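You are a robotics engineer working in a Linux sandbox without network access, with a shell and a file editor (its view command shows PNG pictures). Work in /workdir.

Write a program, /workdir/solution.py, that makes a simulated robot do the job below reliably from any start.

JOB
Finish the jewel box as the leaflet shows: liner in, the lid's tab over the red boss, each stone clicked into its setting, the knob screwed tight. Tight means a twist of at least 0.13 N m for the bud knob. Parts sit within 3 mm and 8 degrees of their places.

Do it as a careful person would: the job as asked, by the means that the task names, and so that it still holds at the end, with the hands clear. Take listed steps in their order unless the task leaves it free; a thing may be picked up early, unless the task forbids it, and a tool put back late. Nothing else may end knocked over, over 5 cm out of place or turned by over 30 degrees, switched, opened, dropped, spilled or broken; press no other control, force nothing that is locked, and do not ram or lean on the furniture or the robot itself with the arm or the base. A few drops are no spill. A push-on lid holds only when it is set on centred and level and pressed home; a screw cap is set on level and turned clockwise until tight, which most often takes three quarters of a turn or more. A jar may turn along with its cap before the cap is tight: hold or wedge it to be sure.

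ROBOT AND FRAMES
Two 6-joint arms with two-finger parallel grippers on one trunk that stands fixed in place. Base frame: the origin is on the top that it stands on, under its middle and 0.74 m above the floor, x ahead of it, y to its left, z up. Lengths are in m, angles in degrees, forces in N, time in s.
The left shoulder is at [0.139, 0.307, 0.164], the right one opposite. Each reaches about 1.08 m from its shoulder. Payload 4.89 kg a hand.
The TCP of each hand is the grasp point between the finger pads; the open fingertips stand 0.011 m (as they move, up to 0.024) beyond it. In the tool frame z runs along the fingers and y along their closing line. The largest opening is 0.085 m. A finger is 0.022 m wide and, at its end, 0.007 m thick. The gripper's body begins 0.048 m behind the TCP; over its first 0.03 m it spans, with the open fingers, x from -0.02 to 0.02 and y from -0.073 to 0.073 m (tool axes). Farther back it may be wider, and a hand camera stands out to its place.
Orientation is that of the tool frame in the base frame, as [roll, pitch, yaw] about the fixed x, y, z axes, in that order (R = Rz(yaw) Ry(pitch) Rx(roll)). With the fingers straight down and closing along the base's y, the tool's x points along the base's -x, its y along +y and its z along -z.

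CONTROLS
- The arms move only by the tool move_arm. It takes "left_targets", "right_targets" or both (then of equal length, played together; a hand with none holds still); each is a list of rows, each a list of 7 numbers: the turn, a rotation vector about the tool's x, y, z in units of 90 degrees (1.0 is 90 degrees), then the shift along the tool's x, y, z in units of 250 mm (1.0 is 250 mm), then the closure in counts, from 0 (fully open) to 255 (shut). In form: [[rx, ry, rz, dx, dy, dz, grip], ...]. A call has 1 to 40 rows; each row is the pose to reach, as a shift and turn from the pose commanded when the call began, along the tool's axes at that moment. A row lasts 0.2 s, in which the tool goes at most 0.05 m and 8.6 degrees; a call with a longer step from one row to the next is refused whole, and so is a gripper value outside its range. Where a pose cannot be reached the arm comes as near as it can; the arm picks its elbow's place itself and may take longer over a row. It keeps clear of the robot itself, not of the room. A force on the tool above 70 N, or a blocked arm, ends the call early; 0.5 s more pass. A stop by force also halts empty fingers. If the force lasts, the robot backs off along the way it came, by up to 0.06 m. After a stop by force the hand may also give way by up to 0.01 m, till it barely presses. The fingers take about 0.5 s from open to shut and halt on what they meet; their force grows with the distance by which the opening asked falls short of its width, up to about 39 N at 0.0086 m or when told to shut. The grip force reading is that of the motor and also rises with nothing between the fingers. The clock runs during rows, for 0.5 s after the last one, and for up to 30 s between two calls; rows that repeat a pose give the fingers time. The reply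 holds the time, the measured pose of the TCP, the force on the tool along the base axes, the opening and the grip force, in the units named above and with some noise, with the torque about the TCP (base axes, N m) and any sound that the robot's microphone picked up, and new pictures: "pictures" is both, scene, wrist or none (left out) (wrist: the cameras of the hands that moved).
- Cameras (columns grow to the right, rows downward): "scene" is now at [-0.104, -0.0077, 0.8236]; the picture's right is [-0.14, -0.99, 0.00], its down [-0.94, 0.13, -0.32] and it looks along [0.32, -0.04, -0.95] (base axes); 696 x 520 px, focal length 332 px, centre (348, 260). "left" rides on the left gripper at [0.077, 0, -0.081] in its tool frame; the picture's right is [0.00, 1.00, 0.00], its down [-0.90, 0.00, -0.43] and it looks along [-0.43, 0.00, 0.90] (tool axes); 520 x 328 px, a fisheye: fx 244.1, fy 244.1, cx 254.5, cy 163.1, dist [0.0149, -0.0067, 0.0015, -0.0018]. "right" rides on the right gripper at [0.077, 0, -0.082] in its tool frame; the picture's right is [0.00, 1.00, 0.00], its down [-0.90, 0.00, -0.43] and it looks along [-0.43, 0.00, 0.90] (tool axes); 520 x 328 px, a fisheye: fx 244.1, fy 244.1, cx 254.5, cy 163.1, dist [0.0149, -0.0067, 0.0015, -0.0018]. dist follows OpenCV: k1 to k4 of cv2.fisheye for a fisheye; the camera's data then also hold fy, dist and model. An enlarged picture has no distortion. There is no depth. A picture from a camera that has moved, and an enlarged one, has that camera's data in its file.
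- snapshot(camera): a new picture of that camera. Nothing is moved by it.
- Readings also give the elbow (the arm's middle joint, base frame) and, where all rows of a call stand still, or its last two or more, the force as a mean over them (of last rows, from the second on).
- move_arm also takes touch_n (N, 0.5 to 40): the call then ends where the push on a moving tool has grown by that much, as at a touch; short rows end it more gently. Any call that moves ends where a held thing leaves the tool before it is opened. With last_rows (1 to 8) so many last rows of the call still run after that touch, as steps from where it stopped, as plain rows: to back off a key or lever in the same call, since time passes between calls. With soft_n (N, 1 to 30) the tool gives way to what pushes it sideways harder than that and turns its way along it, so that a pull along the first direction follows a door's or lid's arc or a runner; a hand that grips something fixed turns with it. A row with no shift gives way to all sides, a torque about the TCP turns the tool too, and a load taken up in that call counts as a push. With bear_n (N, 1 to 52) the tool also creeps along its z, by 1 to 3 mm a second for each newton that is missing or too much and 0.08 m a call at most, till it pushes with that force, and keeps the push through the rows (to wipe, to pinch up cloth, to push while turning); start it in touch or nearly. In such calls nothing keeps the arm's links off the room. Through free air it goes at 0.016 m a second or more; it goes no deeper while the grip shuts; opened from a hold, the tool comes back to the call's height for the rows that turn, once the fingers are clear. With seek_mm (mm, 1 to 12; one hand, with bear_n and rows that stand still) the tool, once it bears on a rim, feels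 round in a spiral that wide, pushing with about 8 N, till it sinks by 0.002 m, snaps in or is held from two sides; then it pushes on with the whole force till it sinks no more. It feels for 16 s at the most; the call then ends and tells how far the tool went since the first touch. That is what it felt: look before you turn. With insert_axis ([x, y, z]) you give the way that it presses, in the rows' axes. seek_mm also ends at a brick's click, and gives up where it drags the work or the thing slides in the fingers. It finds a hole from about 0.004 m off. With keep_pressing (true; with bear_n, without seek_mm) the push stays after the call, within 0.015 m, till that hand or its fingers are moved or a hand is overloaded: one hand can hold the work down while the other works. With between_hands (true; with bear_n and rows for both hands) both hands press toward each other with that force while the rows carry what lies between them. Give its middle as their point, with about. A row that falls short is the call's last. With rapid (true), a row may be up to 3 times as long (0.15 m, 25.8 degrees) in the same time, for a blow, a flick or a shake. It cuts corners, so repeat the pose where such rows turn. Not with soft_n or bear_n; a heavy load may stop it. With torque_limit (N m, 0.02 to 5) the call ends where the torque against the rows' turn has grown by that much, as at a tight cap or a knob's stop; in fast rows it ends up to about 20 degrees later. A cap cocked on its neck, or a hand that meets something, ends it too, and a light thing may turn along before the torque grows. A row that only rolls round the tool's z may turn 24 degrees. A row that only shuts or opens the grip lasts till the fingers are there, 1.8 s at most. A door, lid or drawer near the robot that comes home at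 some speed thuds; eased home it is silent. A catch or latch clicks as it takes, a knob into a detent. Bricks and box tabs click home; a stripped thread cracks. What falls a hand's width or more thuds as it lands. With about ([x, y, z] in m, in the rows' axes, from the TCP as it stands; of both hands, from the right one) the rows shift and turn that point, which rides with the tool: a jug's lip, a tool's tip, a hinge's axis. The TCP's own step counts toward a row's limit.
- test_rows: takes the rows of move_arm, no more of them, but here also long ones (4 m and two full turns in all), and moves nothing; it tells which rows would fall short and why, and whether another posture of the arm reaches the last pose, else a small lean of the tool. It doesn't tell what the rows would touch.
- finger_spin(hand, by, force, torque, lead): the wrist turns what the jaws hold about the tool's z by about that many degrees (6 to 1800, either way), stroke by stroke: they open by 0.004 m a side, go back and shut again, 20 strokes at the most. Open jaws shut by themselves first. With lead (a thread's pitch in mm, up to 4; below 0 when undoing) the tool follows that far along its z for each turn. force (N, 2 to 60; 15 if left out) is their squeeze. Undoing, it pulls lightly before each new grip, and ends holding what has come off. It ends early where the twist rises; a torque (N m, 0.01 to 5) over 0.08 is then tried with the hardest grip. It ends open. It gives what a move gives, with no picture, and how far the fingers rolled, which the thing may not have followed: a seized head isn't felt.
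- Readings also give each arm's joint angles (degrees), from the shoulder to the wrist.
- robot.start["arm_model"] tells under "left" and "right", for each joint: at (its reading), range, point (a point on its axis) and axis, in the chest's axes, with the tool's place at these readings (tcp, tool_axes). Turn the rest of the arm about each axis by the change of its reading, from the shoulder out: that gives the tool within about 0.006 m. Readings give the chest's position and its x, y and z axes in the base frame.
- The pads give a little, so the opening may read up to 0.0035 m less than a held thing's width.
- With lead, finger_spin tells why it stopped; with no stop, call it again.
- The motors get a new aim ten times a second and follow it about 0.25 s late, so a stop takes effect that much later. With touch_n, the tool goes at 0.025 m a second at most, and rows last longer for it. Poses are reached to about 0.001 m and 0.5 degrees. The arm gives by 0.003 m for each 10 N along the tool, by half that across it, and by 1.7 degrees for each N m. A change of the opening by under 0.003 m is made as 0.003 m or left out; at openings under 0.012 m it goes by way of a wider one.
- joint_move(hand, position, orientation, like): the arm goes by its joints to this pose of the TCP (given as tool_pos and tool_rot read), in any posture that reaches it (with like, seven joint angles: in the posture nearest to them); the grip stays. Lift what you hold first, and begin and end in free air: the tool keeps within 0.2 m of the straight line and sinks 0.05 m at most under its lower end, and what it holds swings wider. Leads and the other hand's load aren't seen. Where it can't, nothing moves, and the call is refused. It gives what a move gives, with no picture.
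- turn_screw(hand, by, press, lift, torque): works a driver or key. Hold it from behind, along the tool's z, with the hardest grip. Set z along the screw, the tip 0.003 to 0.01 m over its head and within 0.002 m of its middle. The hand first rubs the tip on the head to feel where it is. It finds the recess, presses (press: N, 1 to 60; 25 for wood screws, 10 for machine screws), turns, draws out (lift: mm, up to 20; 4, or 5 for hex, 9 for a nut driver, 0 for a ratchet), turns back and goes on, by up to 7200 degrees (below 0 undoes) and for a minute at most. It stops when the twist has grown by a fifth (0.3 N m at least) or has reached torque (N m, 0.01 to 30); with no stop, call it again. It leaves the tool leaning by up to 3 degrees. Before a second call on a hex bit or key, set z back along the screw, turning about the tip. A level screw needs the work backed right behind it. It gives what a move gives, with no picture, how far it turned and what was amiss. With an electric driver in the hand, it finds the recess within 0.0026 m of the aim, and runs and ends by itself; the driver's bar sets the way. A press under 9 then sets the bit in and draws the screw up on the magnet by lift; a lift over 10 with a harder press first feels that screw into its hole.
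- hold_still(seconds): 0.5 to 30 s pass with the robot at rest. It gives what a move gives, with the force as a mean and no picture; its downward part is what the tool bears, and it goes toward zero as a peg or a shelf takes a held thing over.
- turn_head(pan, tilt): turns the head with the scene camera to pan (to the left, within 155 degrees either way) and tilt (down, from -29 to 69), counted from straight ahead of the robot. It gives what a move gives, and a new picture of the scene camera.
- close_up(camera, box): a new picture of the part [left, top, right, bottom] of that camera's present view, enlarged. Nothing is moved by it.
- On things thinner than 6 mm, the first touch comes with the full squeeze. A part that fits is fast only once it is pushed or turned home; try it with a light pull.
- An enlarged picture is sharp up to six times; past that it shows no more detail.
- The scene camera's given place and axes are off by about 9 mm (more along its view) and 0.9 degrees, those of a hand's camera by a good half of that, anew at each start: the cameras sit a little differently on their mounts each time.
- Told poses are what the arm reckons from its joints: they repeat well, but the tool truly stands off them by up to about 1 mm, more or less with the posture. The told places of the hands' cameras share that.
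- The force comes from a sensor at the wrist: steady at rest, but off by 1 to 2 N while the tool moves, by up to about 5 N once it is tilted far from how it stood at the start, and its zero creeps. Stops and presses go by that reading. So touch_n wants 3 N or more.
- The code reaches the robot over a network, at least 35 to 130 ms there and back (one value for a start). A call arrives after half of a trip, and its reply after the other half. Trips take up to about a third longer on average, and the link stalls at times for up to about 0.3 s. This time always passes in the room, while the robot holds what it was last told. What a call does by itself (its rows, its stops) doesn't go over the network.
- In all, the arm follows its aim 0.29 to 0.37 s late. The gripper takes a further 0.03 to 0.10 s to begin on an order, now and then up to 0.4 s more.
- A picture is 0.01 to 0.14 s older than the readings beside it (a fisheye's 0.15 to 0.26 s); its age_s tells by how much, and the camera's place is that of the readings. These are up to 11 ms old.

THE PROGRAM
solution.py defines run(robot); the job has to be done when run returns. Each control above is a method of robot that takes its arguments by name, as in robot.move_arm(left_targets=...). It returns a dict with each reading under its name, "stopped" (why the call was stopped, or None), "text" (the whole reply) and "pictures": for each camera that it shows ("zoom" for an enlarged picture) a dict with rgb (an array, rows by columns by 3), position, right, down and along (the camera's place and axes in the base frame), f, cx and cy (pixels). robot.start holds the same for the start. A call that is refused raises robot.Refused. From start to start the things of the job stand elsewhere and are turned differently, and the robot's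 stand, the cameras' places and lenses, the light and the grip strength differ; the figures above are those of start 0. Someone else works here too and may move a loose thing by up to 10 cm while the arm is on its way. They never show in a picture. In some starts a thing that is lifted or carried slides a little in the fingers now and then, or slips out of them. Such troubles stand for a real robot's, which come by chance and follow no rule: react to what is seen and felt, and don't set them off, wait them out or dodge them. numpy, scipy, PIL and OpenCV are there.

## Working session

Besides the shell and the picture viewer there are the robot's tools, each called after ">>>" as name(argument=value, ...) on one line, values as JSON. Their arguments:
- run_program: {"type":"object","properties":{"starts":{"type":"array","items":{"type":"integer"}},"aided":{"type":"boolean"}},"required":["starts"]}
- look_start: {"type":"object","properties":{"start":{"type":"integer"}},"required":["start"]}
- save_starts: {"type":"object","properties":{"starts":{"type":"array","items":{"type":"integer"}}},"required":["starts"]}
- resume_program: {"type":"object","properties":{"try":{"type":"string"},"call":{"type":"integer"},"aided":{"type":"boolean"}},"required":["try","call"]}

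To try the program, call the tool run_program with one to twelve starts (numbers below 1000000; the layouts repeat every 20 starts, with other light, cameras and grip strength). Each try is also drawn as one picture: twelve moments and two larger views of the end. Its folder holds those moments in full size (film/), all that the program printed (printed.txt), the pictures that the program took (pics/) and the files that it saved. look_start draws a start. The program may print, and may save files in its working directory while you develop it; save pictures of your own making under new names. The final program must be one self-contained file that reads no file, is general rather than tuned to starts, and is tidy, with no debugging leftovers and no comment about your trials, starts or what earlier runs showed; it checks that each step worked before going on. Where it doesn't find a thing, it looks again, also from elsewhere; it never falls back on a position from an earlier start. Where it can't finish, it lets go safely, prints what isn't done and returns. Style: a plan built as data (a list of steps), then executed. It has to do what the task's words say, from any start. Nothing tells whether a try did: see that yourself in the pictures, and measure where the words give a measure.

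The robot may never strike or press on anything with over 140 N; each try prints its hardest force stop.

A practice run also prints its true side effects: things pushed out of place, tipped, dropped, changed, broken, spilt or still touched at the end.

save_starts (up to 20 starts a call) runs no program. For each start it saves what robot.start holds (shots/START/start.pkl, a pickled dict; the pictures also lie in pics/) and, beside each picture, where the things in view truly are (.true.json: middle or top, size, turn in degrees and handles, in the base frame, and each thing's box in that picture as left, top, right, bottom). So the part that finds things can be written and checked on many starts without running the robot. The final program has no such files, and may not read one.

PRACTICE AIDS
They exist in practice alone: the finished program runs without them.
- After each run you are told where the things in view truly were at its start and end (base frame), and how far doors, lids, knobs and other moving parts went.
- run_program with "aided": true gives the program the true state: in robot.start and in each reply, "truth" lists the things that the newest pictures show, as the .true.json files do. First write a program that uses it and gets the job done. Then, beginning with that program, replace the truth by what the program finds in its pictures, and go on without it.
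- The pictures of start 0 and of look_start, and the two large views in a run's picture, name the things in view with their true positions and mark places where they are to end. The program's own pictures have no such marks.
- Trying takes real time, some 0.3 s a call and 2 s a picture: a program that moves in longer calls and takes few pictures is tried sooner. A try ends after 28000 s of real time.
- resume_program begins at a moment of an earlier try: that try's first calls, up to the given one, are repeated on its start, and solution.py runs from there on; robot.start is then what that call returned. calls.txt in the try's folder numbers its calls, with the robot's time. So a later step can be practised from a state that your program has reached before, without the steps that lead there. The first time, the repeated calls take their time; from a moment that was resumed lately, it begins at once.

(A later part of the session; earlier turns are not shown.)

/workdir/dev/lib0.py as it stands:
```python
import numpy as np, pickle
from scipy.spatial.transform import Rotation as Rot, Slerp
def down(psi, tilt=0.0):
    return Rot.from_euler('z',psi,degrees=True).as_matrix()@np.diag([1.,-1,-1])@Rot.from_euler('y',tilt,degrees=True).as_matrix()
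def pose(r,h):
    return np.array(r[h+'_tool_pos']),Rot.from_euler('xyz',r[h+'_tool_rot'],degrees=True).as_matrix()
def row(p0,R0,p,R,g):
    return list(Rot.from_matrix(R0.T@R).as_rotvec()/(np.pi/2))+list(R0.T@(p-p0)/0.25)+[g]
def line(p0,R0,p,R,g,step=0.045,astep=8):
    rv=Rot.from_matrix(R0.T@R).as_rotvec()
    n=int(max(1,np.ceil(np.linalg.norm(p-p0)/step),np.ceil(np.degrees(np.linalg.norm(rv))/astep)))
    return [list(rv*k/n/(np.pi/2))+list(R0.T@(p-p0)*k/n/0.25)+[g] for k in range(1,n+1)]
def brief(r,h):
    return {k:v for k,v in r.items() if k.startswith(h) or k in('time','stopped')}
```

>>> run_program(starts=[0], aided=true)

```text
start 0: the program ran to its end; ended at 13 s after 11 calls; force stops 0; side effects: none; picture: runs/005_start0/film.png
truly, at the start (base frame, m): velvet liner middle [0.193, -0.253, 0.013], turned 77.0 degrees; jewel box lid middle [-0.024, -0.264, 0.02], turned 89.0 degrees; lotus collar middle [-0.019, 0.149, 0.004], turned 120.0 degrees; square turquoise stone middle [0.098, 0.097, 0.007], turned 81.0 degrees; square turquoise stone middle [0.265, 0.013, 0.007], turned 99.0 degrees; square turquoise stone middle [0.216, 0.113, 0.007], turned 128.0 degrees; square turquoise stone middle [0.095, 0.307, 0.007], turned 133.0 degrees; round coral stone middle [0.073, 0.163, 0.008], turned 78.0 degrees; round coral stone middle [0.249, 0.238, 0.008], turned 118.0 degrees; round lapis stone middle [0.156, 0.179, 0.008], turned 52.0 degrees; round lapis stone middle [0.16, 0.343, 0.008], turned 120.0 degrees; bud knob middle [0.066, 0.21, 0.014], turned 73.0 degrees; jewel box middle [0.131, -0.05, 0.02], turned 90.0 degrees
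truly, at the end (base frame, m): velvet liner middle [0.193, -0.253, 0.013], turned 77.0 degrees; jewel box lid middle [-0.024, -0.264, 0.02], turned 89.0 degrees; lotus collar middle [-0.019, 0.149, 0.004], turned 120.0 degrees; square turquoise stone middle [0.098, 0.097, 0.007], turned 81.0 degrees; square turquoise stone middle [0.265, 0.013, 0.007], turned 99.0 degrees; square turquoise stone middle [0.216, 0.113, 0.007], turned 128.0 degrees; square turquoise stone middle [0.095, 0.307, 0.007], turned 133.0 degrees; round coral stone middle [0.073, 0.163, 0.008], turned 78.0 degrees; round coral stone middle [0.249, 0.238, 0.008], turned 118.0 degrees; round lapis stone middle [0.156, 0.179, 0.008], turned 52.0 degrees; round lapis stone middle [0.16, 0.343, 0.008], turned 120.0 degrees; bud knob middle [0.066, 0.21, 0.014], turned 73.0 degrees; jewel box middle [0.131, -0.05, 0.02], turned 90.0 degrees; leaflet middle [-0.242, 0.027, 0.133], turned 86.0 degrees
ht joints allow a turn about the tool's z of": [310.0, -30.0]}
{'stopped': None, 'time': 8.1, 'right_tool_pos': [0.4003, -0.0498, 0.1504], 'right_tool_rot': [-179.8, 29.8, -0.2], 'right_ft_force': [-1.0, -0.9, 0.6], 'right_moment': [0.13, -0.16, -0.04], 'right_width': 0.0852, 'right_finger_force': 0.1, 'right_joint angles': [25.6, 17.8, 0.0, 96.8, 87.3, 77.4, -157.3], 'right_elbow': [0.174, -0.3581, 0.5689], "right joints allow a turn about the tool's z of": [330.0, -10.0]}
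time: 8.1
left_tool_pos: [0.44, 0.5222, 0.2876]
left_tool_rot: [-179.9, -0.1, 180.0]
left_ft_force: [0.1, 0.0, -0.2]
left_moment: [0.0, 0.02, 0.0]
left_width: 0.0852
left_finger_force: 0.0
left_joint angles: [-34.9, -16.3, 0.0, 112.5, 96.1, 90.0, -34.9]
left_elbow: [-0.0339, 0.346, 0.5719]
right_tool_pos: [0.4003, -0.0498, 0.1504]
right_tool_rot: [-179.8, 29.8, -0.2]
right_ft_force: [-1.0, -0.9, 0.6]
right_moment: [0.13, -0.16, -0.04]
right_width: 0.0852
right_finger_force: 0.1
right_joint angles: [25.6, 17.8, 0.0, 96.8, 87.3, 77.4, -157.3]
right_elbow: [0.174, -0.3581, 0.5689]
right joints allow a turn about the tool's z of: [330.0, -10.0]
chest position: [-0.0, 0.0, 0.1641]
chest axes: [[1.0, 0.0, 0.0], [0.0, 1.0, 0.0], [0.0, 0.0, 1.0]]
head pan, tilt: [-7.9, 71.3]
{'stopped': None, 'time': 9.6, 'right_tool_pos': [0.4001, -0.0503, 0.1507], 'right_tool_rot': [179.5, 55.2, -0.4], 'right_ft_force': [-0.5, -1.2, 0.8], 'right_moment': [0.12, -0.12, -0.13], 'right_width': 0.0852, 'right_finger_force': 0.0, 'right_joint angles': [22.7, 31.4, 0.0, 82.4, 60.8, 71.8, -166.4], 'right_elbow': [0.262, -0.328, 0.527], "right joints allow a turn about the tool's z of": [340.0, 0.0]}
{'stopped': None, 'time': 11.3, 'right_tool_pos': [0.3003, -0.0507, 0.0992], 'right_tool_rot': [-179.8, 20.0, 0.3], 'right_ft_force': [-0.2, -1.1, 0.0], 'right_moment': [0.17, -0.04, -0.05], 'right_width': 0.0852, 'right_finger_force': 0.1, 'right_joint angles': [32.9, 7.9, 0.0, 117.9, 108.8, 79.2, -149.0], 'right_elbow': [0.1049, -0.382, 0.5849], "right joints allow a turn about the tool's z of": [320.0, -20.0]}
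{'stopped': None, 'time': 12.8, 'right_tool_pos': [0.2003, -0.0495, 0.1194], 'right_tool_rot': [180.0, -0.4, -0.1], 'right_ft_force': [0.4, -0.3, 0.2], 'right_moment': [0.05, 0.06, 0.0], 'right_width': 0.0852, 'right_finger_force': 0.0, 'right_joint angles': [49.7, -6.6, 0.0, 131.7, 125.4, 90.3, -130.2], 'right_elbow': [0.0229, -0.4532, 0.5861], "right joints allow a turn about the tool's z of": [300.0, -40.0]}
```

```bash
cd /workdir; head -4 runs/005_start0/printed.txt; ls runs/005_start0/pics; cat > dev/mont.py <<'E'
import sys
from PIL import Image, ImageDraw
def mont(files,out,cols=2,scale=1.0):
    ims=[Image.open(f).convert('RGB') for f in files]
    ims=[m.resize((int(m.width*scale),int(m.height*scale)),Image.LANCZOS) if scale!=1 else m for m in ims]
    w=max(m.width for m in ims);h=max(m.height for m in ims)
    o=Image.new('RGB',(w*cols,h*((len(ims)+cols-1)//cols)))
    for i,m in enumerate(ims):
        ImageDraw.Draw(m).text((3,3),files[i].split('/')[-1],fill=(255,255,0))
        o.paste(m,(w*(i%cols),h*(i//cols)))
    o.save(out)
if __name__=='__main__':
    mont(sys.argv[3:],'tmp/m.png',int(sys.argv[1]),float(sys.argv[2]))
E
python3 dev/mont.py 2 1.3 $(ls runs/005_start0/pics/00[1-9]_right.png)
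```

```text
TEST right [0.131, 0, 0.05] {'stopped': None, 'text': 'every row is in reach', 'every row is in reach': '', 'truth': [{'name': 'velvet liner', 'centre': [0.193, -0.253, 0.013], 'size': [0.119, 0.119, 0.026], 'yaw': 77.0, 'tilt': 0, 'foot_top_z': [0.0, 0.026]}, {'name': 'jewel box lid', 'centre': [-0.024, -0.264, 0.02], 'size': [0.132, 0.148, 0.04], 'yaw': 89.0, 'tilt': 0, 'foot_top_z': [0.0, 0.04]}, {'name': 'lotus collar', 'centre': [-0.019, 0.149, 0.004], 'size': [0.034, 0.032, 0.008], 'yaw': 120.0, 'tilt': 0, 'foot_top_z': [0.0, 0.008]}, {'name': 'square turquoise stone', 'centre': [0.098, 0.097, 0.007], 'size': [0.018, 0.018, 0.014], 'yaw': 81.0, 'tilt': 0, 'foot_top_z': [0.0, 0.015]}, {'name': 'square turquoise stone', 'centre': [0.265, 0.013, 0.007], 'size': [0.018, 0.018, 0.014], 'yaw': 99.0, 'tilt': 0, 'foot_top_z': [0.0, 0.015]}, {'name': 'square turquoise stone', 'centre': [0.216, 0.113, 0.007], 'size': [0.018, 0.018, 0.014], 'yaw': 128.0, 'tilt': 0, 'foot_top_z': [0.0, 0.015]}, {'name': 'square turquoise stone', 'centre': [0.095, 0.307, 0.007], 'size': [0.018, 0.018, 0.014], 'yaw': 133.0, 'tilt': 0, 'foot_top_z': [0.0, 0.015]}, {'name': 'round coral stone', 'centre': [0.073, 0.163, 0.008], 'size': [0.018, 0.018, 0.015], 'yaw': 78.0, 'tilt': 0, 'foot_top_z': [0.0, 0.015]}, {'name': 'round coral stone', 'centre': [0.249, 0.238, 0.008], 'size': [0.018, 0.018, 0.015], 'yaw': 118.0, 'tilt': 0, 'foot_top_z': [0.0, 0.015]}, {'name': 'round lapis stone', 'centre': [0.156, 0.179, 0.008], 'size': [0.018, 0.018, 0.015], 'yaw': 52.0, 'tilt': 0, 'foot_top_z': [0.0, 0.015]}, {'name': 'round lapis stone', 'centre': [0.16, 0.343, 0.008], 'size': [0.018, 0.018, 0.015], 'yaw': 120.0, 'tilt': 0, 'foot_top_z': [0.0, 0.015]}, {'name': 'bud knob', 'centre': [0.066, 0.21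, 0.014], 'size': [0.026, 0.026, 0.028], 'yaw': 73.0, 'tilt': 0, 'foot_top_z': [0.0, 0.028]}, {'name': 'jewel box', 'centre': [0.131, -0.05, 0.02], 'size': [0.128, 0.13, 0.04], 'yaw': 90.0, 'tilt': 0, 'foot_top_z': [0.0, 0.04]}], 'pictures': {}}
TEST right [0.131, 0, 0.05] {'stopped': None, 'text': 'every row is in reach', 'every row is in reach': '', 'truth': [{'name': 'velvet liner', 'centre': [0.193, -0.253, 0.013], 'size': [0.119, 0.119, 0.026], 'yaw': 77.0, 'tilt': 0, 'foot_top_z': [0.0, 0.026]}, {'name': 'jewel box lid', 'centre': [-0.024, -0.264, 0.02], 'size': [0.132, 0.148, 0.04], 'yaw': 89.0, 'tilt': 0, 'foot_top_z': [0.0, 0.04]}, {'name': 'lotus collar', 'centre': [-0.019, 0.149, 0.004], 'size': [0.034, 0.032, 0.008], 'yaw': 120.0, 'tilt': 0, 'foot_top_z': [0.0, 0.008]}, {'name': 'square turquoise stone', 'centre': [0.098, 0.097, 0.007], 'size': [0.018, 0.018, 0.014], 'yaw': 81.0, 'tilt': 0, 'foot_top_z': [0.0, 0.015]}, {'name': 'square turquoise stone', 'centre': [0.265, 0.013, 0.007], 'size': [0.018, 0.018, 0.014], 'yaw': 99.0, 'tilt': 0, 'foot_top_z': [0.0, 0.015]}, {'name': 'square turquoise stone', 'centre': [0.216, 0.113, 0.007], 'size': [0.018, 0.018, 0.014], 'yaw': 128.0, 'tilt': 0, 'foot_top_z': [0.0, 0.015]}, {'name': 'square turquoise stone', 'centre': [0.095, 0.307, 0.007], 'size': [0.018, 0.018, 0.014], 'yaw': 133.0, 'tilt': 0, 'foot_top_z': [0.0, 0.015]}, {'name': 'round coral stone', 'centre': [0.073, 0.163, 0.008], 'size': [0.018, 0.018, 0.015], 'yaw': 78.0, 'tilt': 0, 'foot_top_z': [0.0, 0.015]}, {'name': 'round coral stone', 'centre': [0.249, 0.238, 0.008], 'size': [0.018, 0.018, 0.015], 'yaw': 118.0, 'tilt': 0, 'foot_top_z': [0.0, 0.015]}, {'name': 'round lapis stone', 'centre': [0.156, 0.179, 0.008], 'size': [0.018, 0.018, 0.015], 'yaw': 52.0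, 'tilt': 0, 'foot_top_z': [0.0, 0.015]}, {'name': 'round lapis stone', 'centre': [0.16, 0.343, 0.008], 'size': [0.018, 0.018, 0.015], 'yaw': 120.0, 'tilt': 0, 'foot_top_z': [0.0, 0.015]}, {'name': 'bud knob', 'centre': [0.066, 0.21, 0.014], 'size': [0.026, 0.026, 0.028], 'yaw': 73.0, 'tilt': 0, 'foot_top_z': [0.0, 0.028]}, {'name': 'jewel box', 'centre': [0.131, -0.05, 0.02], 'size': [0.128, 0.13, 0.04], 'yaw': 90.0, 'tilt': 0, 'foot_top_z': [0.0, 0.04]}], 'pictures': {}}
TEST right [0.095, 0.307, 0.01] {'stopped': None, 'text': 'right hand would fall short: row 1 (row 1: the arm would meet the other arm; short by 0.216 m and 0.0 degrees; no clear posture reaches the last pose from here)', 'right hand would fall short': 'row 1 (row 1: the arm would meet the other arm; short by 0.216 m and 0.0 degrees; no clear posture reaches the last pose from here)', 'truth': [{'name': 'velvet liner', 'centre': [0.193, -0.253, 0.013], 'size': [0.119, 0.119, 0.026], 'yaw': 77.0, 'tilt': 0, 'foot_top_z': [0.0, 0.026]}, {'name': 'jewel box lid', 'centre': [-0.024, -0.264, 0.02], 'size': [0.132, 0.148, 0.04], 'yaw': 89.0, 'tilt': 0, 'foot_top_z': [0.0, 0.04]}, {'name': 'lotus collar', 'centre': [-0.019, 0.149, 0.004], 'size': [0.034, 0.032, 0.008], 'yaw': 120.0, 'tilt': 0, 'foot_top_z': [0.0, 0.008]}, {'name': 'square turquoise stone', 'centre': [0.098, 0.097, 0.007], 'size': [0.018, 0.018, 0.014], 'yaw': 81.0, 'tilt': 0, 'foot_top_z': [0.0, 0.015]}, {'name': 'square turquoise stone', 'centre': [0.265, 0.013, 0.007], 'size': [0.018, 0.018, 0.014], 'yaw': 99.0, 'tilt': 0, 'foot_top_z': [0.0, 0.015]}, {'name': 'square turquoise stone', 'centre': [0.216, 0.113, 0.007], 'size': [0.018, 0.018, 0.014], 'yaw': 128.0, 'tilt': 0, 'foot_top_z': [0.0, 0.015]}, {'name': 'square turquoise stone', 'centre':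 [0.095, 0.307, 0.007], 'size': [0.018, 0.018, 0.014], 'yaw': 133.0, 'tilt': 0, 'foot_top_z': [0.0, 0.015]}, {'name': 'round coral stone', 'centre': [0.073, 0.163, 0.008], 'size': [0.018, 0.018, 0.015], 'yaw': 78.0, 'tilt': 0, 'foot_top_z': [0.0, 0.015]}, {'name': 'round coral stone', 'centre': [0.249, 0.238, 0.008], 'size': [0.018, 0.018, 0.015], 'yaw': 118.0, 'tilt': 0, 'foot_top_z': [0.0, 0.015]}, {'name': 'round lapis stone', 'centre': [0.156, 0.179, 0.008], 'size': [0.018, 0.018, 0.015], 'yaw': 52.0, 'tilt': 0, 'foot_top_z': [0.0, 0.015]}, {'name': 'round lapis stone', 'centre': [0.16, 0.343, 0.008], 'size': [0.018, 0.018, 0.015], 'yaw': 120.0, 'tilt': 0, 'foot_top_z': [0.0, 0.015]}, {'name': 'bud knob', 'centre': [0.066, 0.21, 0.014], 'size': [0.026, 0.026, 0.028], 'yaw': 73.0, 'tilt': 0, 'foot_top_z': [0.0, 0.028]}, {'name': 'jewel box', 'centre': [0.131, -0.05, 0.02], 'size': [0.128, 0.13, 0.04], 'yaw': 90.0, 'tilt': 0, 'foot_top_z': [0.0, 0.04]}], 'pictures': {}}
TEST right [0.0, -0.26, 0.03] {'stopped': None, 'text': "right hand would fall short: row 1 (row 1: the arm would meet the robot's body; short by 0.079 m and 0.0 degrees; no clear posture reaches the last pose from here; it does with the tool turned by [-15.0, 0.0, 0.0] degrees about the base axes)", 'right hand would fall short': "row 1 (row 1: the arm would meet the robot's body; short by 0.079 m and 0.0 degrees; no clear posture reaches the last pose from here; it does with the tool turned by [-15.0, 0.0, 0.0] degrees about the base axes)", 'truth': [{'name': 'velvet liner', 'centre': [0.193, -0.253, 0.013], 'size': [0.119, 0.119, 0.026], 'yaw': 77.0, 'tilt': 0, 'foot_top_z': [0.0, 0.026]}, {'name': 'jewel box lid', 'centre': [-0.024, -0.264, 0.02], 'size': [0.132, 0.148, 0.04], 'yaw': 89.0, 'tilt':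 0, 'foot_top_z': [0.0, 0.04]}, {'name': 'lotus collar', 'centre': [-0.019, 0.149, 0.004], 'size': [0.034, 0.032, 0.008], 'yaw': 120.0, 'tilt': 0, 'foot_top_z': [0.0, 0.008]}, {'name': 'square turquoise stone', 'centre': [0.098, 0.097, 0.007], 'size': [0.018, 0.018, 0.014], 'yaw': 81.0, 'tilt': 0, 'foot_top_z': [0.0, 0.015]}, {'name': 'square turquoise stone', 'centre': [0.265, 0.013, 0.007], 'size': [0.018, 0.018, 0.014], 'yaw': 99.0, 'tilt': 0, 'foot_top_z': [0.0, 0.015]}, {'name': 'square turquoise stone', 'centre': [0.216, 0.113, 0.007], 'size': [0.018, 0.018, 0.014], 'yaw': 128.0, 'tilt': 0, 'foot_top_z': [0.0, 0.015]}, {'name': 'square turquoise stone', 'centre': [0.095, 0.307, 0.007], 'size': [0.018, 0.018, 0.014], 'yaw': 133.0, 'tilt': 0, 'foot_top_z': [0.0, 0.015]}, {'name': 'round coral stone', 'centre': [0.073, 0.163, 0.008], 'size': [0.018, 0.018, 0.015], 'yaw': 78.0, 'tilt': 0, 'foot_top_z': [0.0, 0.015]}, {'name': 'round coral stone', 'centre': [0.249, 0.238, 0.008], 'size': [0.018, 0.018, 0.015], 'yaw': 118.0, 'tilt': 0, 'foot_top_z': [0.0, 0.015]}, {'name': 'round lapis stone', 'centre': [0.156, 0.179, 0.008], 'size': [0.018, 0.018, 0.015], 'yaw': 52.0, 'tilt': 0, 'foot_top_z': [0.0, 0.015]}, {'name': 'round lapis stone', 'centre': [0.16, 0.343, 0.008], 'size': [0.018, 0.018, 0.015], 'yaw': 120.0, 'tilt': 0, 'foot_top_z': [0.0, 0.015]}, {'name': 'bud knob', 'centre': [0.066, 0.21, 0.014], 'size': [0.026, 0.026, 0.028], 'yaw': 73.0, 'tilt': 0, 'foot_top_z': [0.0, 0.028]}, {'name': 'jewel box', 'centre': [0.131, -0.05, 0.02], 'size': [0.128, 0.13, 0.04], 'yaw': 90.0, 'tilt': 0, 'foot_top_z': [0.0, 0.04]}], 'pictures': {}}
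000_left.json
000_left.png
000_right.json
000_right.png
000_scene.json
000_scene.png
008_right.json
008_right.png
009_right.json
009_right.png
010_right.json
010_right.png
011_zoom.json
011_zoom.png
012_right.json
012_right.png
012_scene.json
012_scene.png
```

View /workdir/tmp/m.png

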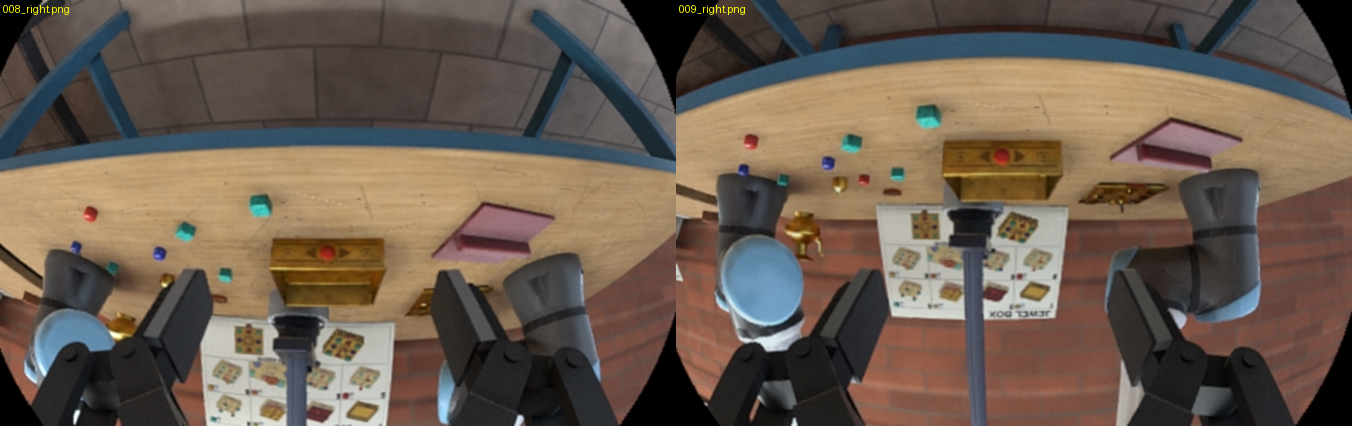

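```bash
cd /workdir; python3 dev/mont.py 2 1.2 runs/005_start0/pics/01[0-2]_*.png
```

```text
(no output)
```

View /workdir/tmp/m.png

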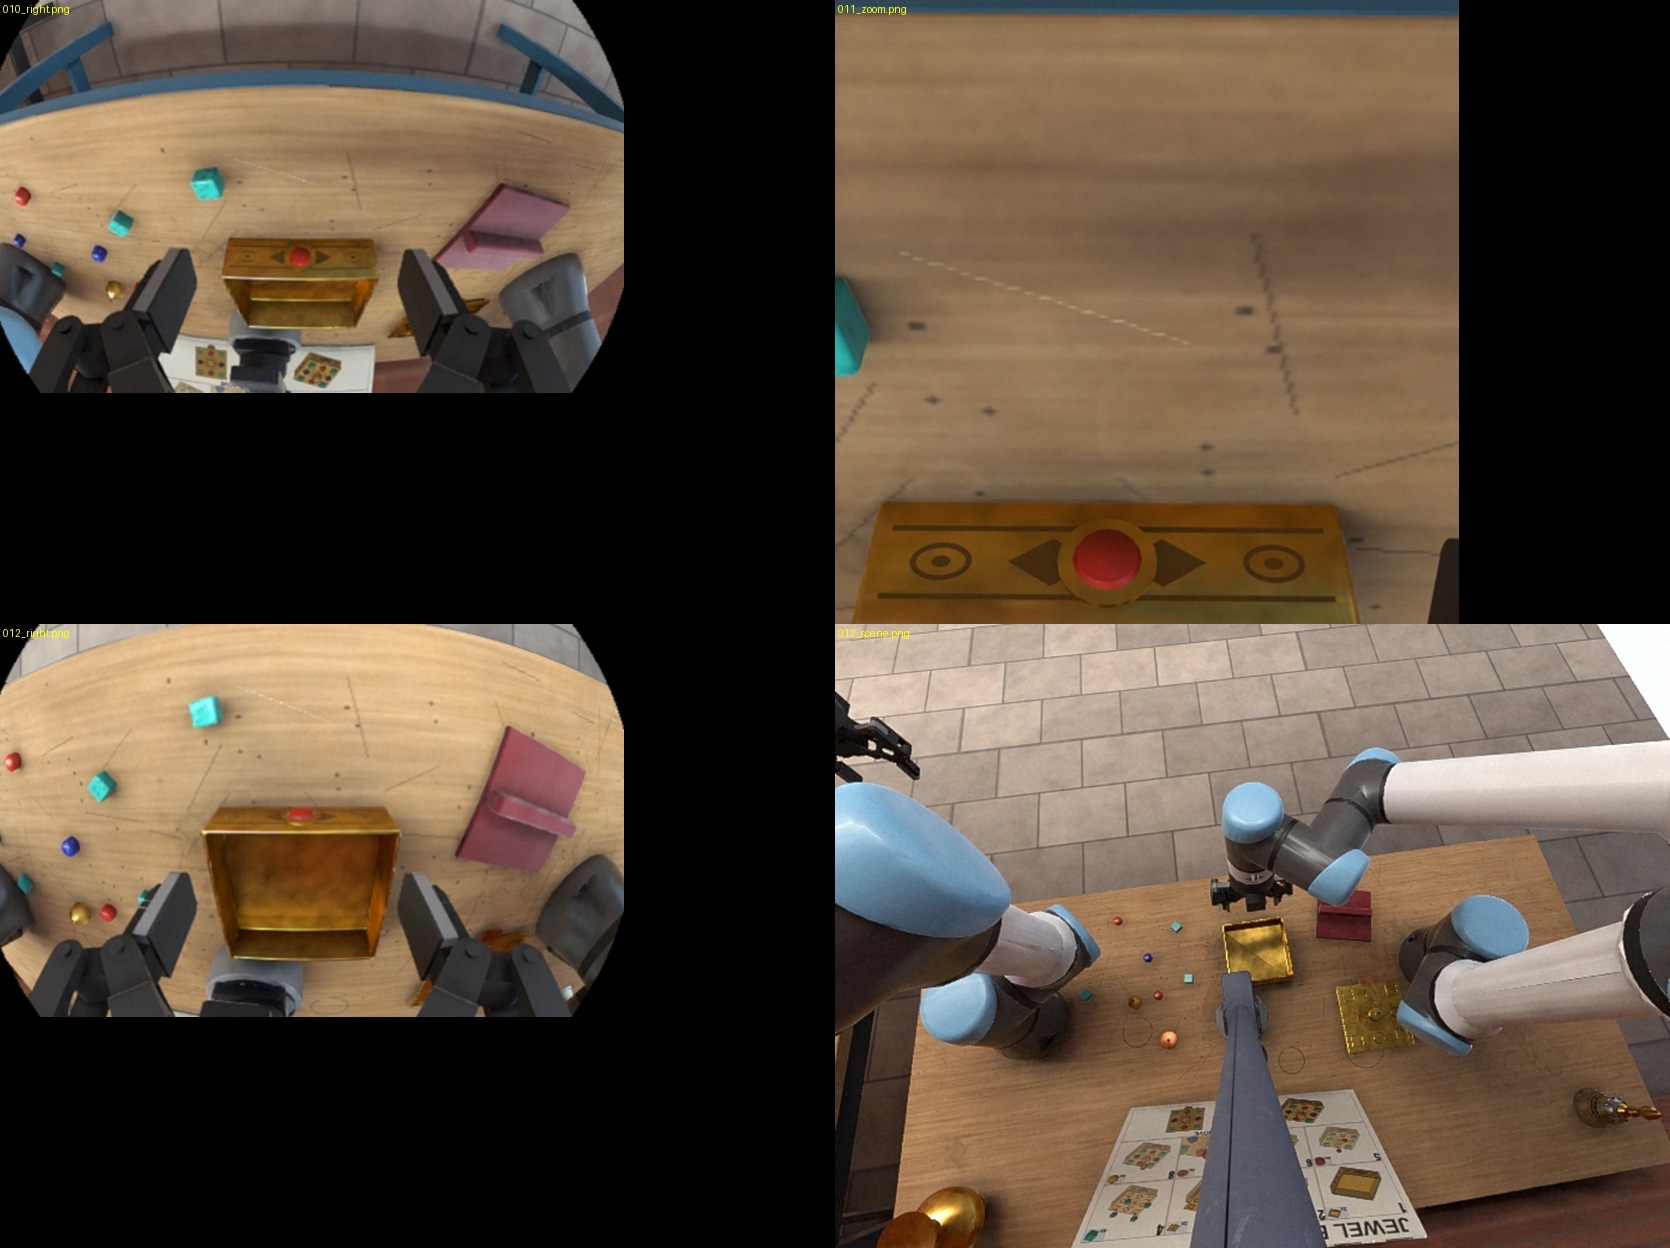

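```bash
cd /workdir; cat >> dev/lib0.py <<'E'
MIR=np.array([1.,-1,1])
def fk(h,q):
    q1,q2,q3,q4,q5,q6=np.radians(q)
    u=np.array([np.cos(q1),np.sin(q1),0]);v=np.array([-np.sin(q1),np.cos(q1),0]);z=np.array([0,0,1.])
    S=np.array([.06,-.42,.164])+.138*v
    E=S+.425*(np.sin(q2)*u+np.cos(q2)*z)-.131*v
    W1=E+.392*(np.sin(q2+q3)*u+np.cos(q2+q3)*z)
    ph=q2+q3-q4
    w=np.cos(ph)*u-np.sin(ph)*z
    C=W1+.127*v+.1*w
    a=np.cos(q5)*v+np.sin(q5)*np.cross(v,w)
    n=-w*np.cos(q6)+np.cross(a,-w)*np.sin(q6)
    p=C+.242*a
    if h=='left': p,a,n=p*MIR,a*MIR,n*MIR
    return p,np.column_stack([n,np.cross(a,n),a])
def joints(r,h):
    j=r[h+'_joint angles']; return np.array(j[:2]+j[3:])
def jrows(h,r,q1,g=0):
    q0=joints(r,h); p0,R0=pose(r,h)
    for n in range(1,200):
        P=[(p0,R0)]+[fk(h,q0+(np.array(q1)-q0)*k/n) for k in range(1,n+1)]
        if all(np.linalg.norm(a[0]-b[0])<.048 and np.degrees(Rot.from_matrix(a[1].T@b[1]).magnitude())<8.3 for a,b in zip(P,P[1:])): break
    return [row(p0,R0,p,R,g) for p,R in P[1:]]
E
cat dev/lib0.py > solution.py; cat >> solution.py <<'E'
def run(robot):
    r=robot.start
    def go(h,p,R,g=0,**kw):
        nonlocal r
        p0,R0=pose(r,h)
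        r=robot.move_arm(**{h+'_targets':line(p0,R0,np.array(p),R,g)},**kw)
        print(h,r['time'],r['stopped'],r[h+'_tool_pos'],r[h+'_tool_rot'],r[h+'_joint angles'],fk(h,joints(r,h))[0].round(4))
    def jm(h,q):
        nonlocal r
        p,R=fk(h,q)
        try:
            r=robot.joint_move(hand=h,position=list(p),orientation=list(Rot.from_matrix(R).as_euler('xyz',degrees=True)),like=list(q[:2])+[0]+list(q[2:]))
        except robot.Refused as e: print('REF',e)
        print(h,q,r['time'],r['stopped'],r[h+'_tool_pos'],r[h+'_tool_rot'],r[h+'_joint angles'],fk(h,joints(r,h))[0].round(4))
    jm('left',[-90,-10,90,80,90,0])
    jm('left',[-150,-15,80,65,90,0])
    robot.snapshot(camera='scene')
    go('right',[0.40,-0.05,0.25],down(270))
    go('right',[0.40,-0.0,0.25],down(350))
    go('right',[0.30,0.0,0.20],down(0,-55),pictures='wrist')
    robot.close_up(camera='right',box=[110,30,410,230])
    go('right',[0.30,0.1,0.20],down(0,-20))
    go('right',[0.30,0.1,0.20],down(-90,0))
    go('right',[0.2,0.2,0.15],down(-180,0))
    go('right',[0.1,0.2,0.15],down(90,0))
    go('right',[0.06,0.2,0.12],down(80,-20),pictures='wrist')
    robot.close_up(camera='right',box=[130,160,390,328])
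    go('right',[0.1,0.2,0.15],down(90,0))
    go('right',[0.2,0.2,0.15],down(-180,0))
    go('right',[0.15,0.2,0.12],down(-120,0))
    go('right',[0.15,0.2,0.12],down(-120,50),pictures='wrist')
    go('right',[0.3,0.1,0.25],down(-150,0))
    go('right',[0.45,-0.3,0.3],down(-180,0))
    jm('right',[-90,-10,90,80,90,0])
    jm('right',[-150,-15,80,65,90,0])
    robot.snapshot(camera='scene')
    robot.turn_head(pan=90,tilt=69)
    robot.close_up(camera='scene',box=[340,360,540,510])
E
```

```text
(no output)
```

>>> run_program(starts=[0])

```text
start 0: the program ran to its end; ended at 47 s after 24 calls; force stops 0; side effects: none; picture: runs/006_start0/film.png
truly, at the start (base frame, m): velvet liner middle [0.193, -0.253, 0.013], turned 77.0 degrees; jewel box lid middle [-0.024, -0.264, 0.02], turned 89.0 degrees; lotus collar middle [-0.019, 0.149, 0.004], turned 120.0 degrees; square turquoise stone middle [0.098, 0.097, 0.007], turned 81.0 degrees; square turquoise stone middle [0.265, 0.013, 0.007], turned 99.0 degrees; square turquoise stone middle [0.216, 0.113, 0.007], turned 128.0 degrees; square turquoise stone middle [0.095, 0.307, 0.007], turned 133.0 degrees; round coral stone middle [0.073, 0.163, 0.008], turned 78.0 degrees; round coral stone middle [0.249, 0.238, 0.008], turned 118.0 degrees; round lapis stone middle [0.156, 0.179, 0.008], turned 52.0 degrees; round lapis stone middle [0.16, 0.343, 0.008], turned 120.0 degrees; bud knob middle [0.066, 0.21, 0.014], turned 73.0 degrees; jewel box middle [0.131, -0.05, 0.02], turned 90.0 degrees
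truly, at the end (base frame, m): velvet liner middle [0.193, -0.253, 0.013], turned 77.0 degrees; jewel box lid middle [-0.024, -0.264, 0.02], turned 89.0 degrees; lotus collar middle [-0.019, 0.149, 0.004], turned 120.0 degrees; square turquoise stone middle [0.098, 0.097, 0.007], turned 81.0 degrees; square turquoise stone middle [0.265, 0.013, 0.007], turned 99.0 degrees; square turquoise stone middle [0.216, 0.113, 0.007], turned 128.0 degrees; square turquoise stone middle [0.095, 0.307, 0.007], turned 133.0 degrees; round coral stone middle [0.073, 0.163, 0.008], turned 78.0 degrees; round coral stone middle [0.249, 0.238, 0.008], turned 118.0 degrees; round lapis stone middle [0.156, 0.179, 0.008], turned 52.0 degrees; round lapis stone middle [0.16, 0.343, 0.008], turned 120.0 degrees; bud knob middle [0.066, 0.21, 0.014], turned 73.0 degrees
left [-90, -10, 90, 80, 90, 0] 2.1 None [0.194, 0.8321, 0.4088] [-179.9, 0.0, -89.8] [-90.1, -10.0, 0.0, 90.0, 79.9, 89.9, 0.1] [0.1937 0.8321 0.4084]
left [-150, -15, 80, 65, 90, 0] 4.2 None [-0.1723, 0.7091, 0.4983] [-179.9, 0.2, -30.0] [-150.1, -15.1, 0.0, 80.0, 65.1, 89.9, -0.1] [-0.1722  0.7086  0.499 ]
right 7.5 None [0.4007, -0.0497, 0.2503] [180.0, 0.2, -89.8] [31.8, 0.6, 0.0, 103.7, 104.4, 89.8, -58.3] [ 0.4009 -0.05    0.2503]
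right 10.3 None [0.4002, -0.0002, 0.2499] [179.7, 0.0, -10.2] [36.7, 6.0, 0.0, 97.9, 103.6, 90.2, -133.0] [ 4.003e-01 -3.000e-04  2.500e-01]
right 12.4 None [0.2995, 0.0002, 0.2001] [-179.8, 54.9, 0.2] [31.0, 22.4, 0.0, 88.6, 60.4, 65.0, -161.0] [ 3.e-01 -2.e-04  2.e-01]
right 14.3 None [0.3005, 0.0999, 0.2002] [-180.0, 20.2, 0.0] [45.4, 17.4, 0.0, 90.0, 92.9, 75.8, -136.4] [0.3009 0.0997 0.2002]
right 17.4 None [0.2994, 0.1003, 0.1993] [-179.8, -0.1, -90.1] [51.8, 12.2, 0.0, 98.4, 110.6, 90.2, -38.0] [0.2997 0.0999 0.1995]
right 20.6 None [0.1999, 0.199, 0.1498] [180.0, 0.0, -180.0] [65.1, 22.8, 0.0, 92.0, 114.7, 90.0, 65.1] [0.1995 0.1989 0.1492]
right 23.7 None [0.1002, 0.2003, 0.1504] [-179.9, -0.2, 90.1] [73.8, 21.0, 0.0, 94.5, 115.6, 89.9, 163.7] [0.1001 0.2    0.1502]
right 25.1 None [0.0665, 0.2001, 0.1245] [-179.6, 17.0, 82.1] [77.3, 30.7, 0.0, 80.9, 94.6, 91.0, 175.4] [0.0667 0.2    0.1245]
right 26.5 None [0.1007, 0.1993, 0.1507] [-179.7, 0.1, 89.7] [73.7, 21.0, 0.0, 94.4, 115.2, 89.8, 163.9] [0.1005 0.1991 0.1503]
right 29.7 None [0.1997, 0.2008, 0.1496] [-179.9, -0.1, -179.7] [65.2, 23.0, 0.0, 91.6, 114.5, 90.0, 64.8] [0.1993 0.2009 0.1499]
right 32.0 None [0.1505, 0.2003, 0.1196] [-179.9, 0.4, -120.0] [69.4, 23.5, 0.0, 95.9, 119.8, 90.1, 9.4] [0.1505 0.2005 0.12  ]
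right 34.2 None [0.1494, 0.1996, 0.121] [-180.0, -50.2, -119.9] [67.2, 53.0, 0.0, 46.8, 49.9, 84.5, 4.6] [0.1499 0.1994 0.1214]
right 36.5 None [0.3005, 0.0998, 0.2496] [180.0, 0.0, -150.3] [51.6, 10.2, 0.0, 93.2, 103.4, 90.0, 21.9] [0.3007 0.0994 0.2494]
right 39.3 None [0.4498, -0.2991, 0.3] [179.7, 0.2, -179.8] [-2.2, -14.5, 0.0, 109.4, 95.1, 89.7, -2.4] [ 0.4499 -0.2996  0.3003]
right [-90, -10, 90, 80, 90, 0] 41.9 None [0.1939, -0.8323, 0.4088] [-180.0, -0.1, 90.1] [-90.0, -9.9, 0.0, 89.9, 79.8, 90.0, 0.0] [ 0.194  -0.8321  0.4084]
right [-150, -15, 80, 65, 90, 0] 44.0 None [-0.1723, -0.7089, 0.4985] [179.7, -0.1, 29.9] [-150.2, -14.9, 0.0, 79.9, 64.8, 89.7, -0.1] [-0.1723 -0.7089  0.498 ]
```

```bash
cd /workdir; ls runs/006_start0/pics/*.png; python3 dev/mont.py 2 1.0 $(ls runs/006_start0/pics/*.png | tail -7)
```

```text
runs/006_start0/pics/000_left.png
runs/006_start0/pics/000_right.png
runs/006_start0/pics/000_scene.png
runs/006_start0/pics/003_scene.png
runs/006_start0/pics/007_right.png
runs/006_start0/pics/008_zoom.png
runs/006_start0/pics/015_right.png
runs/006_start0/pics/016_zoom.png
runs/006_start0/pics/021_right.png
runs/006_start0/pics/028_scene.png
runs/006_start0/pics/029_scene.png
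runs/006_start0/pics/030_zoom.png
```

View /workdir/tmp/m.png

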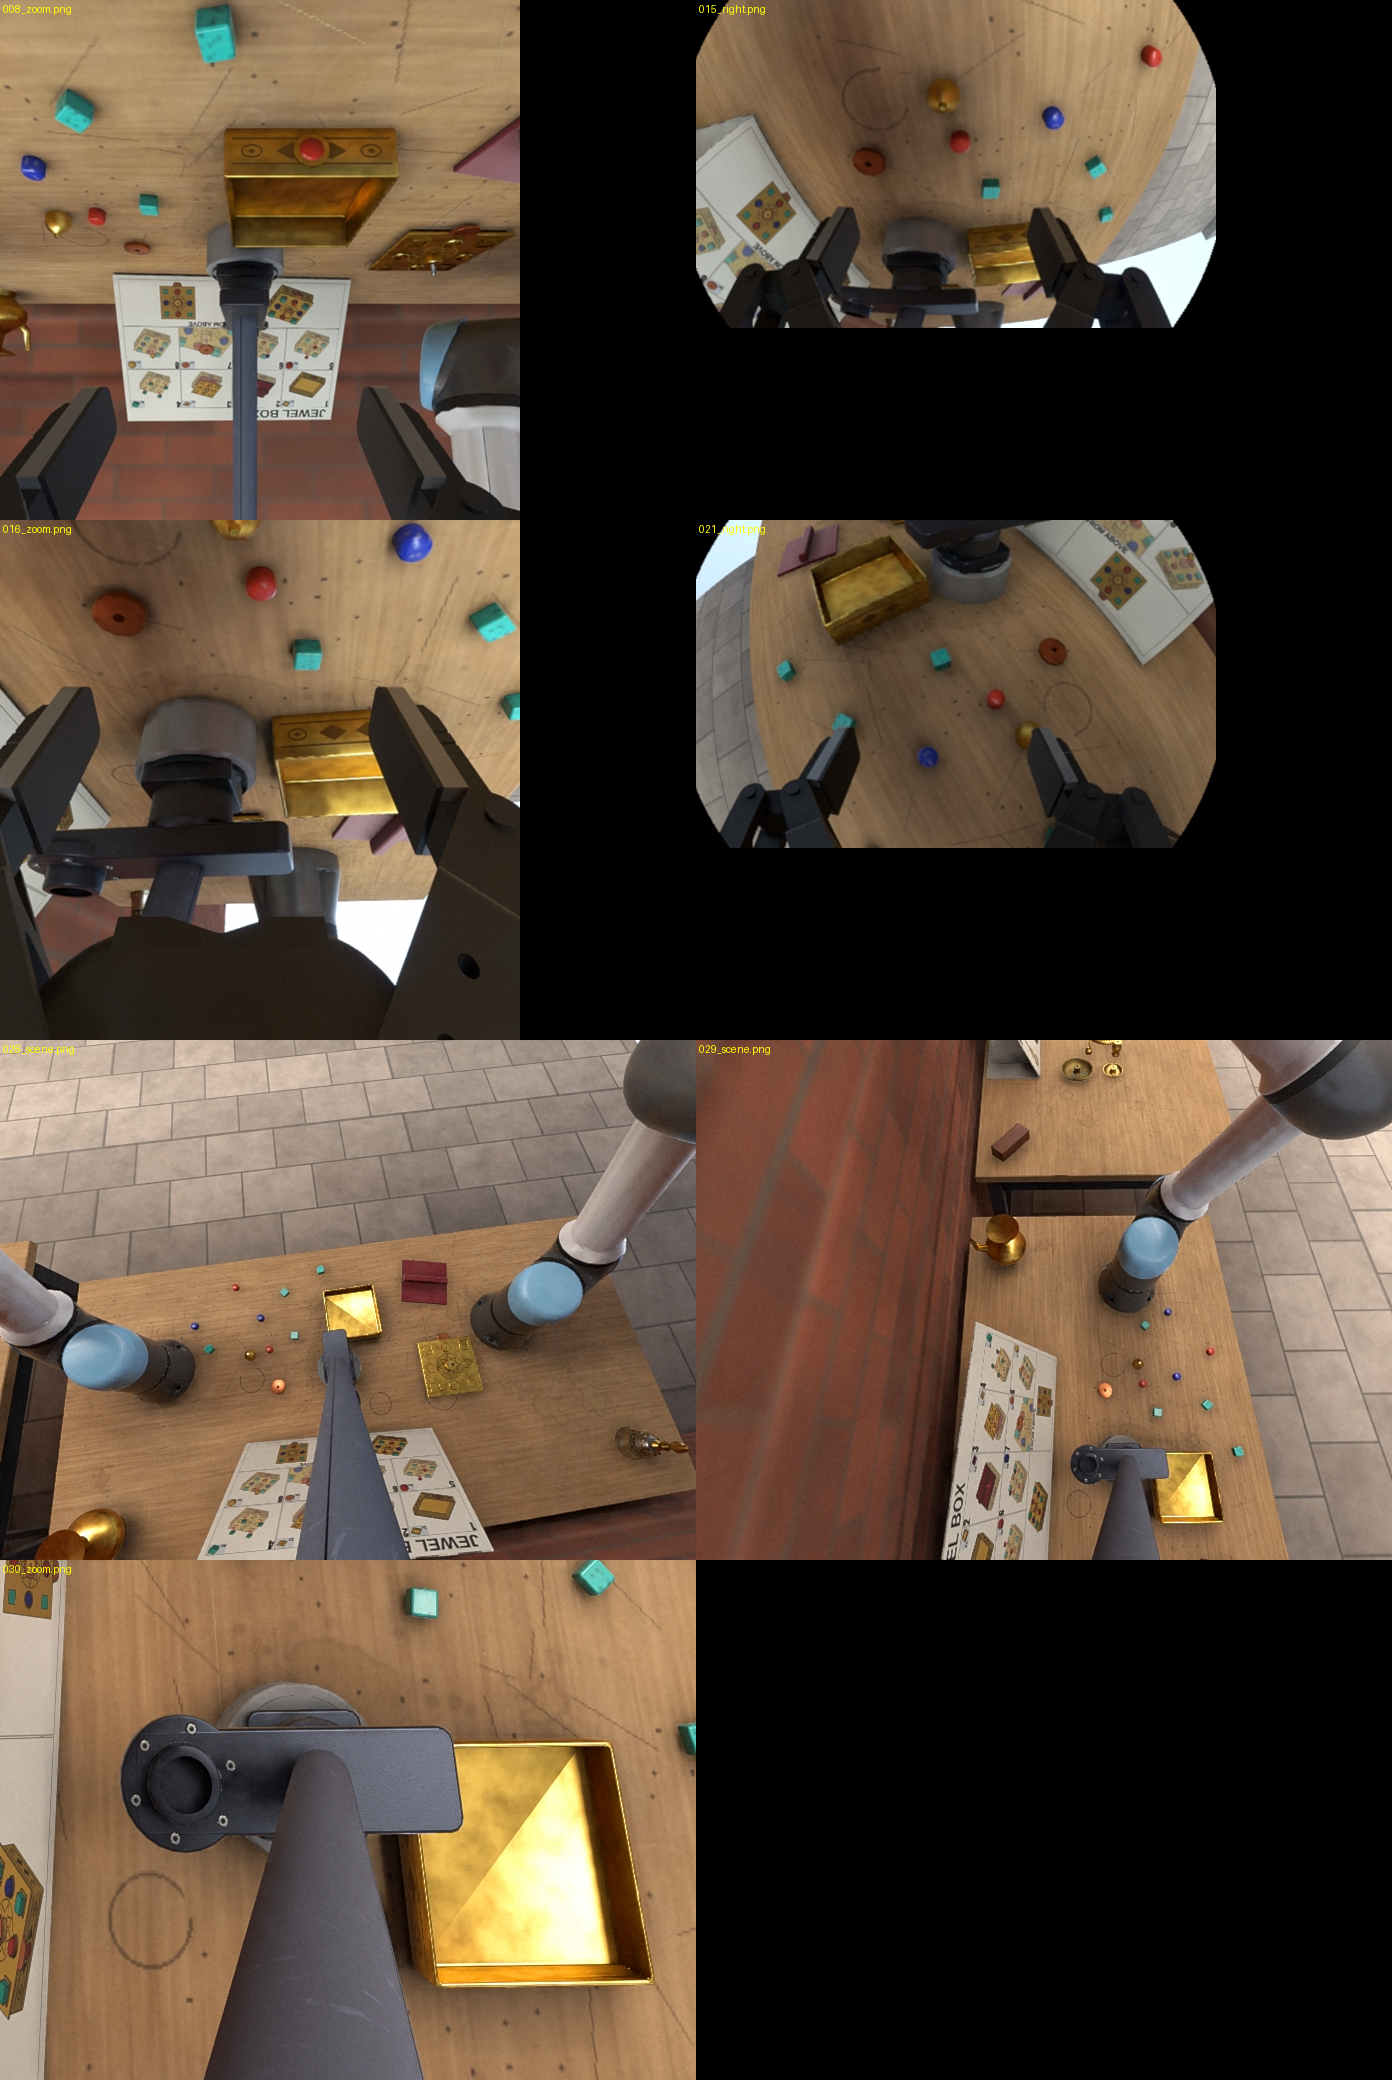

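```bash
cd /workdir; cat > dev/tri.py <<'E'
import json,numpy as np
def ray(f,u,v):
    j=json.load(open(f)); 
    x=(u-j['cx'])/j['f'];y=(v-j['cy'])/j.get('fy',j['f'])
    if j.get('model')=='fisheye':
        td=np.hypot(x,y);t=td
        for _ in range(8): t=td/(1+sum(k*t**(2*i+2) for i,k in enumerate(j['dist'])))
        x,y=x/td*np.tan(t),y/td*np.tan(t)
    d=np.array(j['along'])+x*np.array(j['right'])+y*np.array(j['down'])
    return np.array(j['position']),d/np.linalg.norm(d)
def tri(*obs):
    A=0;b=0
    for o in obs:
        p,d=ray(*o);M=np.eye(3)-np.outer(d,d);A=A+M;b=b+M@p
    return np.linalg.solve(A,b)
def onz(f,u,v,z):
    p,d=ray(f,u,v);return p+d*(z-p[2])/d[2]
E
python3 -c "
import sys;sys.path.insert(0,'dev')
from tri import *
np.set_printoptions(precision=4,suppress=True)
d='runs/006_start0/pics/'
print(tri((d+'030_zoom.json',455,167),(d+'008_zoom.json',220,305)))
print(tri((d+'030_zoom.json',464,272),(d+'008_zoom.json',269,305)))
print(tri((d+'030_zoom.json',455,167),(d+'016_zoom.json',293,350)))
for u,v in [(455,167),(464,272),(121,220),(180,155),(180,292),(290,220),(355,220)]: print(onz(d+'030_zoom.json',u,v,0.125))
for u,v in [(220,289),(220,305),(233,400),(257,400),(207,255),(284,255)]:
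    p,dd=ray(d+'008_zoom.json',u,v); print(u,v,p+dd*(0.072-p[0])/dd[0],p+dd*(0-p[0])/dd[0])
"
cat dev/lib0.py > solution.py; cat >> solution.py <<'E'
import re
def run(robot):
    r=robot.start
    def go(h,p,R,g=0,**kw):
        nonlocal r
        p0,R0=pose(r,h)
        r=robot.move_arm(**{h+'_targets':line(p0,R0,np.array(p),R,g)},**kw)
    def jm(h,q):
        nonlocal r
        p,R=fk(h,q)
        r=robot.joint_move(hand=h,position=list(p),orientation=list(Rot.from_matrix(R).as_euler('xyz',degrees=True)),like=list(q[:2])+[0]+list(q[2:]))
    def test(h,poses,g=0):
        p0,R0=pose(r,h)
        t=robot.test_rows(**{h+'_targets':[row(p0,R0,np.array(p),R,g) for p,R in poses]})
        return t['text']
    jm('left',[-90,-10,90,80,90,0])
    jm('left',[-150,-15,80,65,90,0])
    go('right',[0.30,0,0.25],down(270))
    for g in (0,190):
      go('right',[0.25,0,0.15],down(300),g)
      for psi in (360,270):
        for y in (0,0.045,-0.045):
          for z in (0.03,0.055,0.08,0.11,0.16,0.25):
            if y and z!=0.055: continue
            R=down(psi)
            print(g,psi,y,z,test('right',[([0.2,y,z],R),([0.0,y,z],R)],g))
E
```

```text
[0.0823 0.0265 0.1097]
[ 0.0798 -0.0253  0.1094]
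[0.0749 0.0254 0.1204]
[0.077  0.0253 0.125 ]
[ 0.0749 -0.0266  0.125 ]
[-0.1097 -0.0011  0.125 ]
[-0.0758  0.0316  0.125 ]
[-0.079 -0.036  0.125]
[-0.017  -0.0012  0.125 ]
[ 0.0186 -0.0012  0.125 ]
220 289 [0.072  0.0296 0.0898] [0.     0.0358 0.0698]
220 305 [0.072  0.0294 0.1073] [0.     0.0354 0.0911]
233 400 [0.072  0.0146 0.2056] [0.     0.0176 0.2102]
257 400 [ 0.072  -0.0096  0.2055] [ 0.     -0.0118  0.2102]
207 255 [0.072  0.0444 0.0516] [0.     0.0537 0.0235]
284 255 [ 0.072  -0.0394  0.0514] [ 0.     -0.048   0.0233]
```

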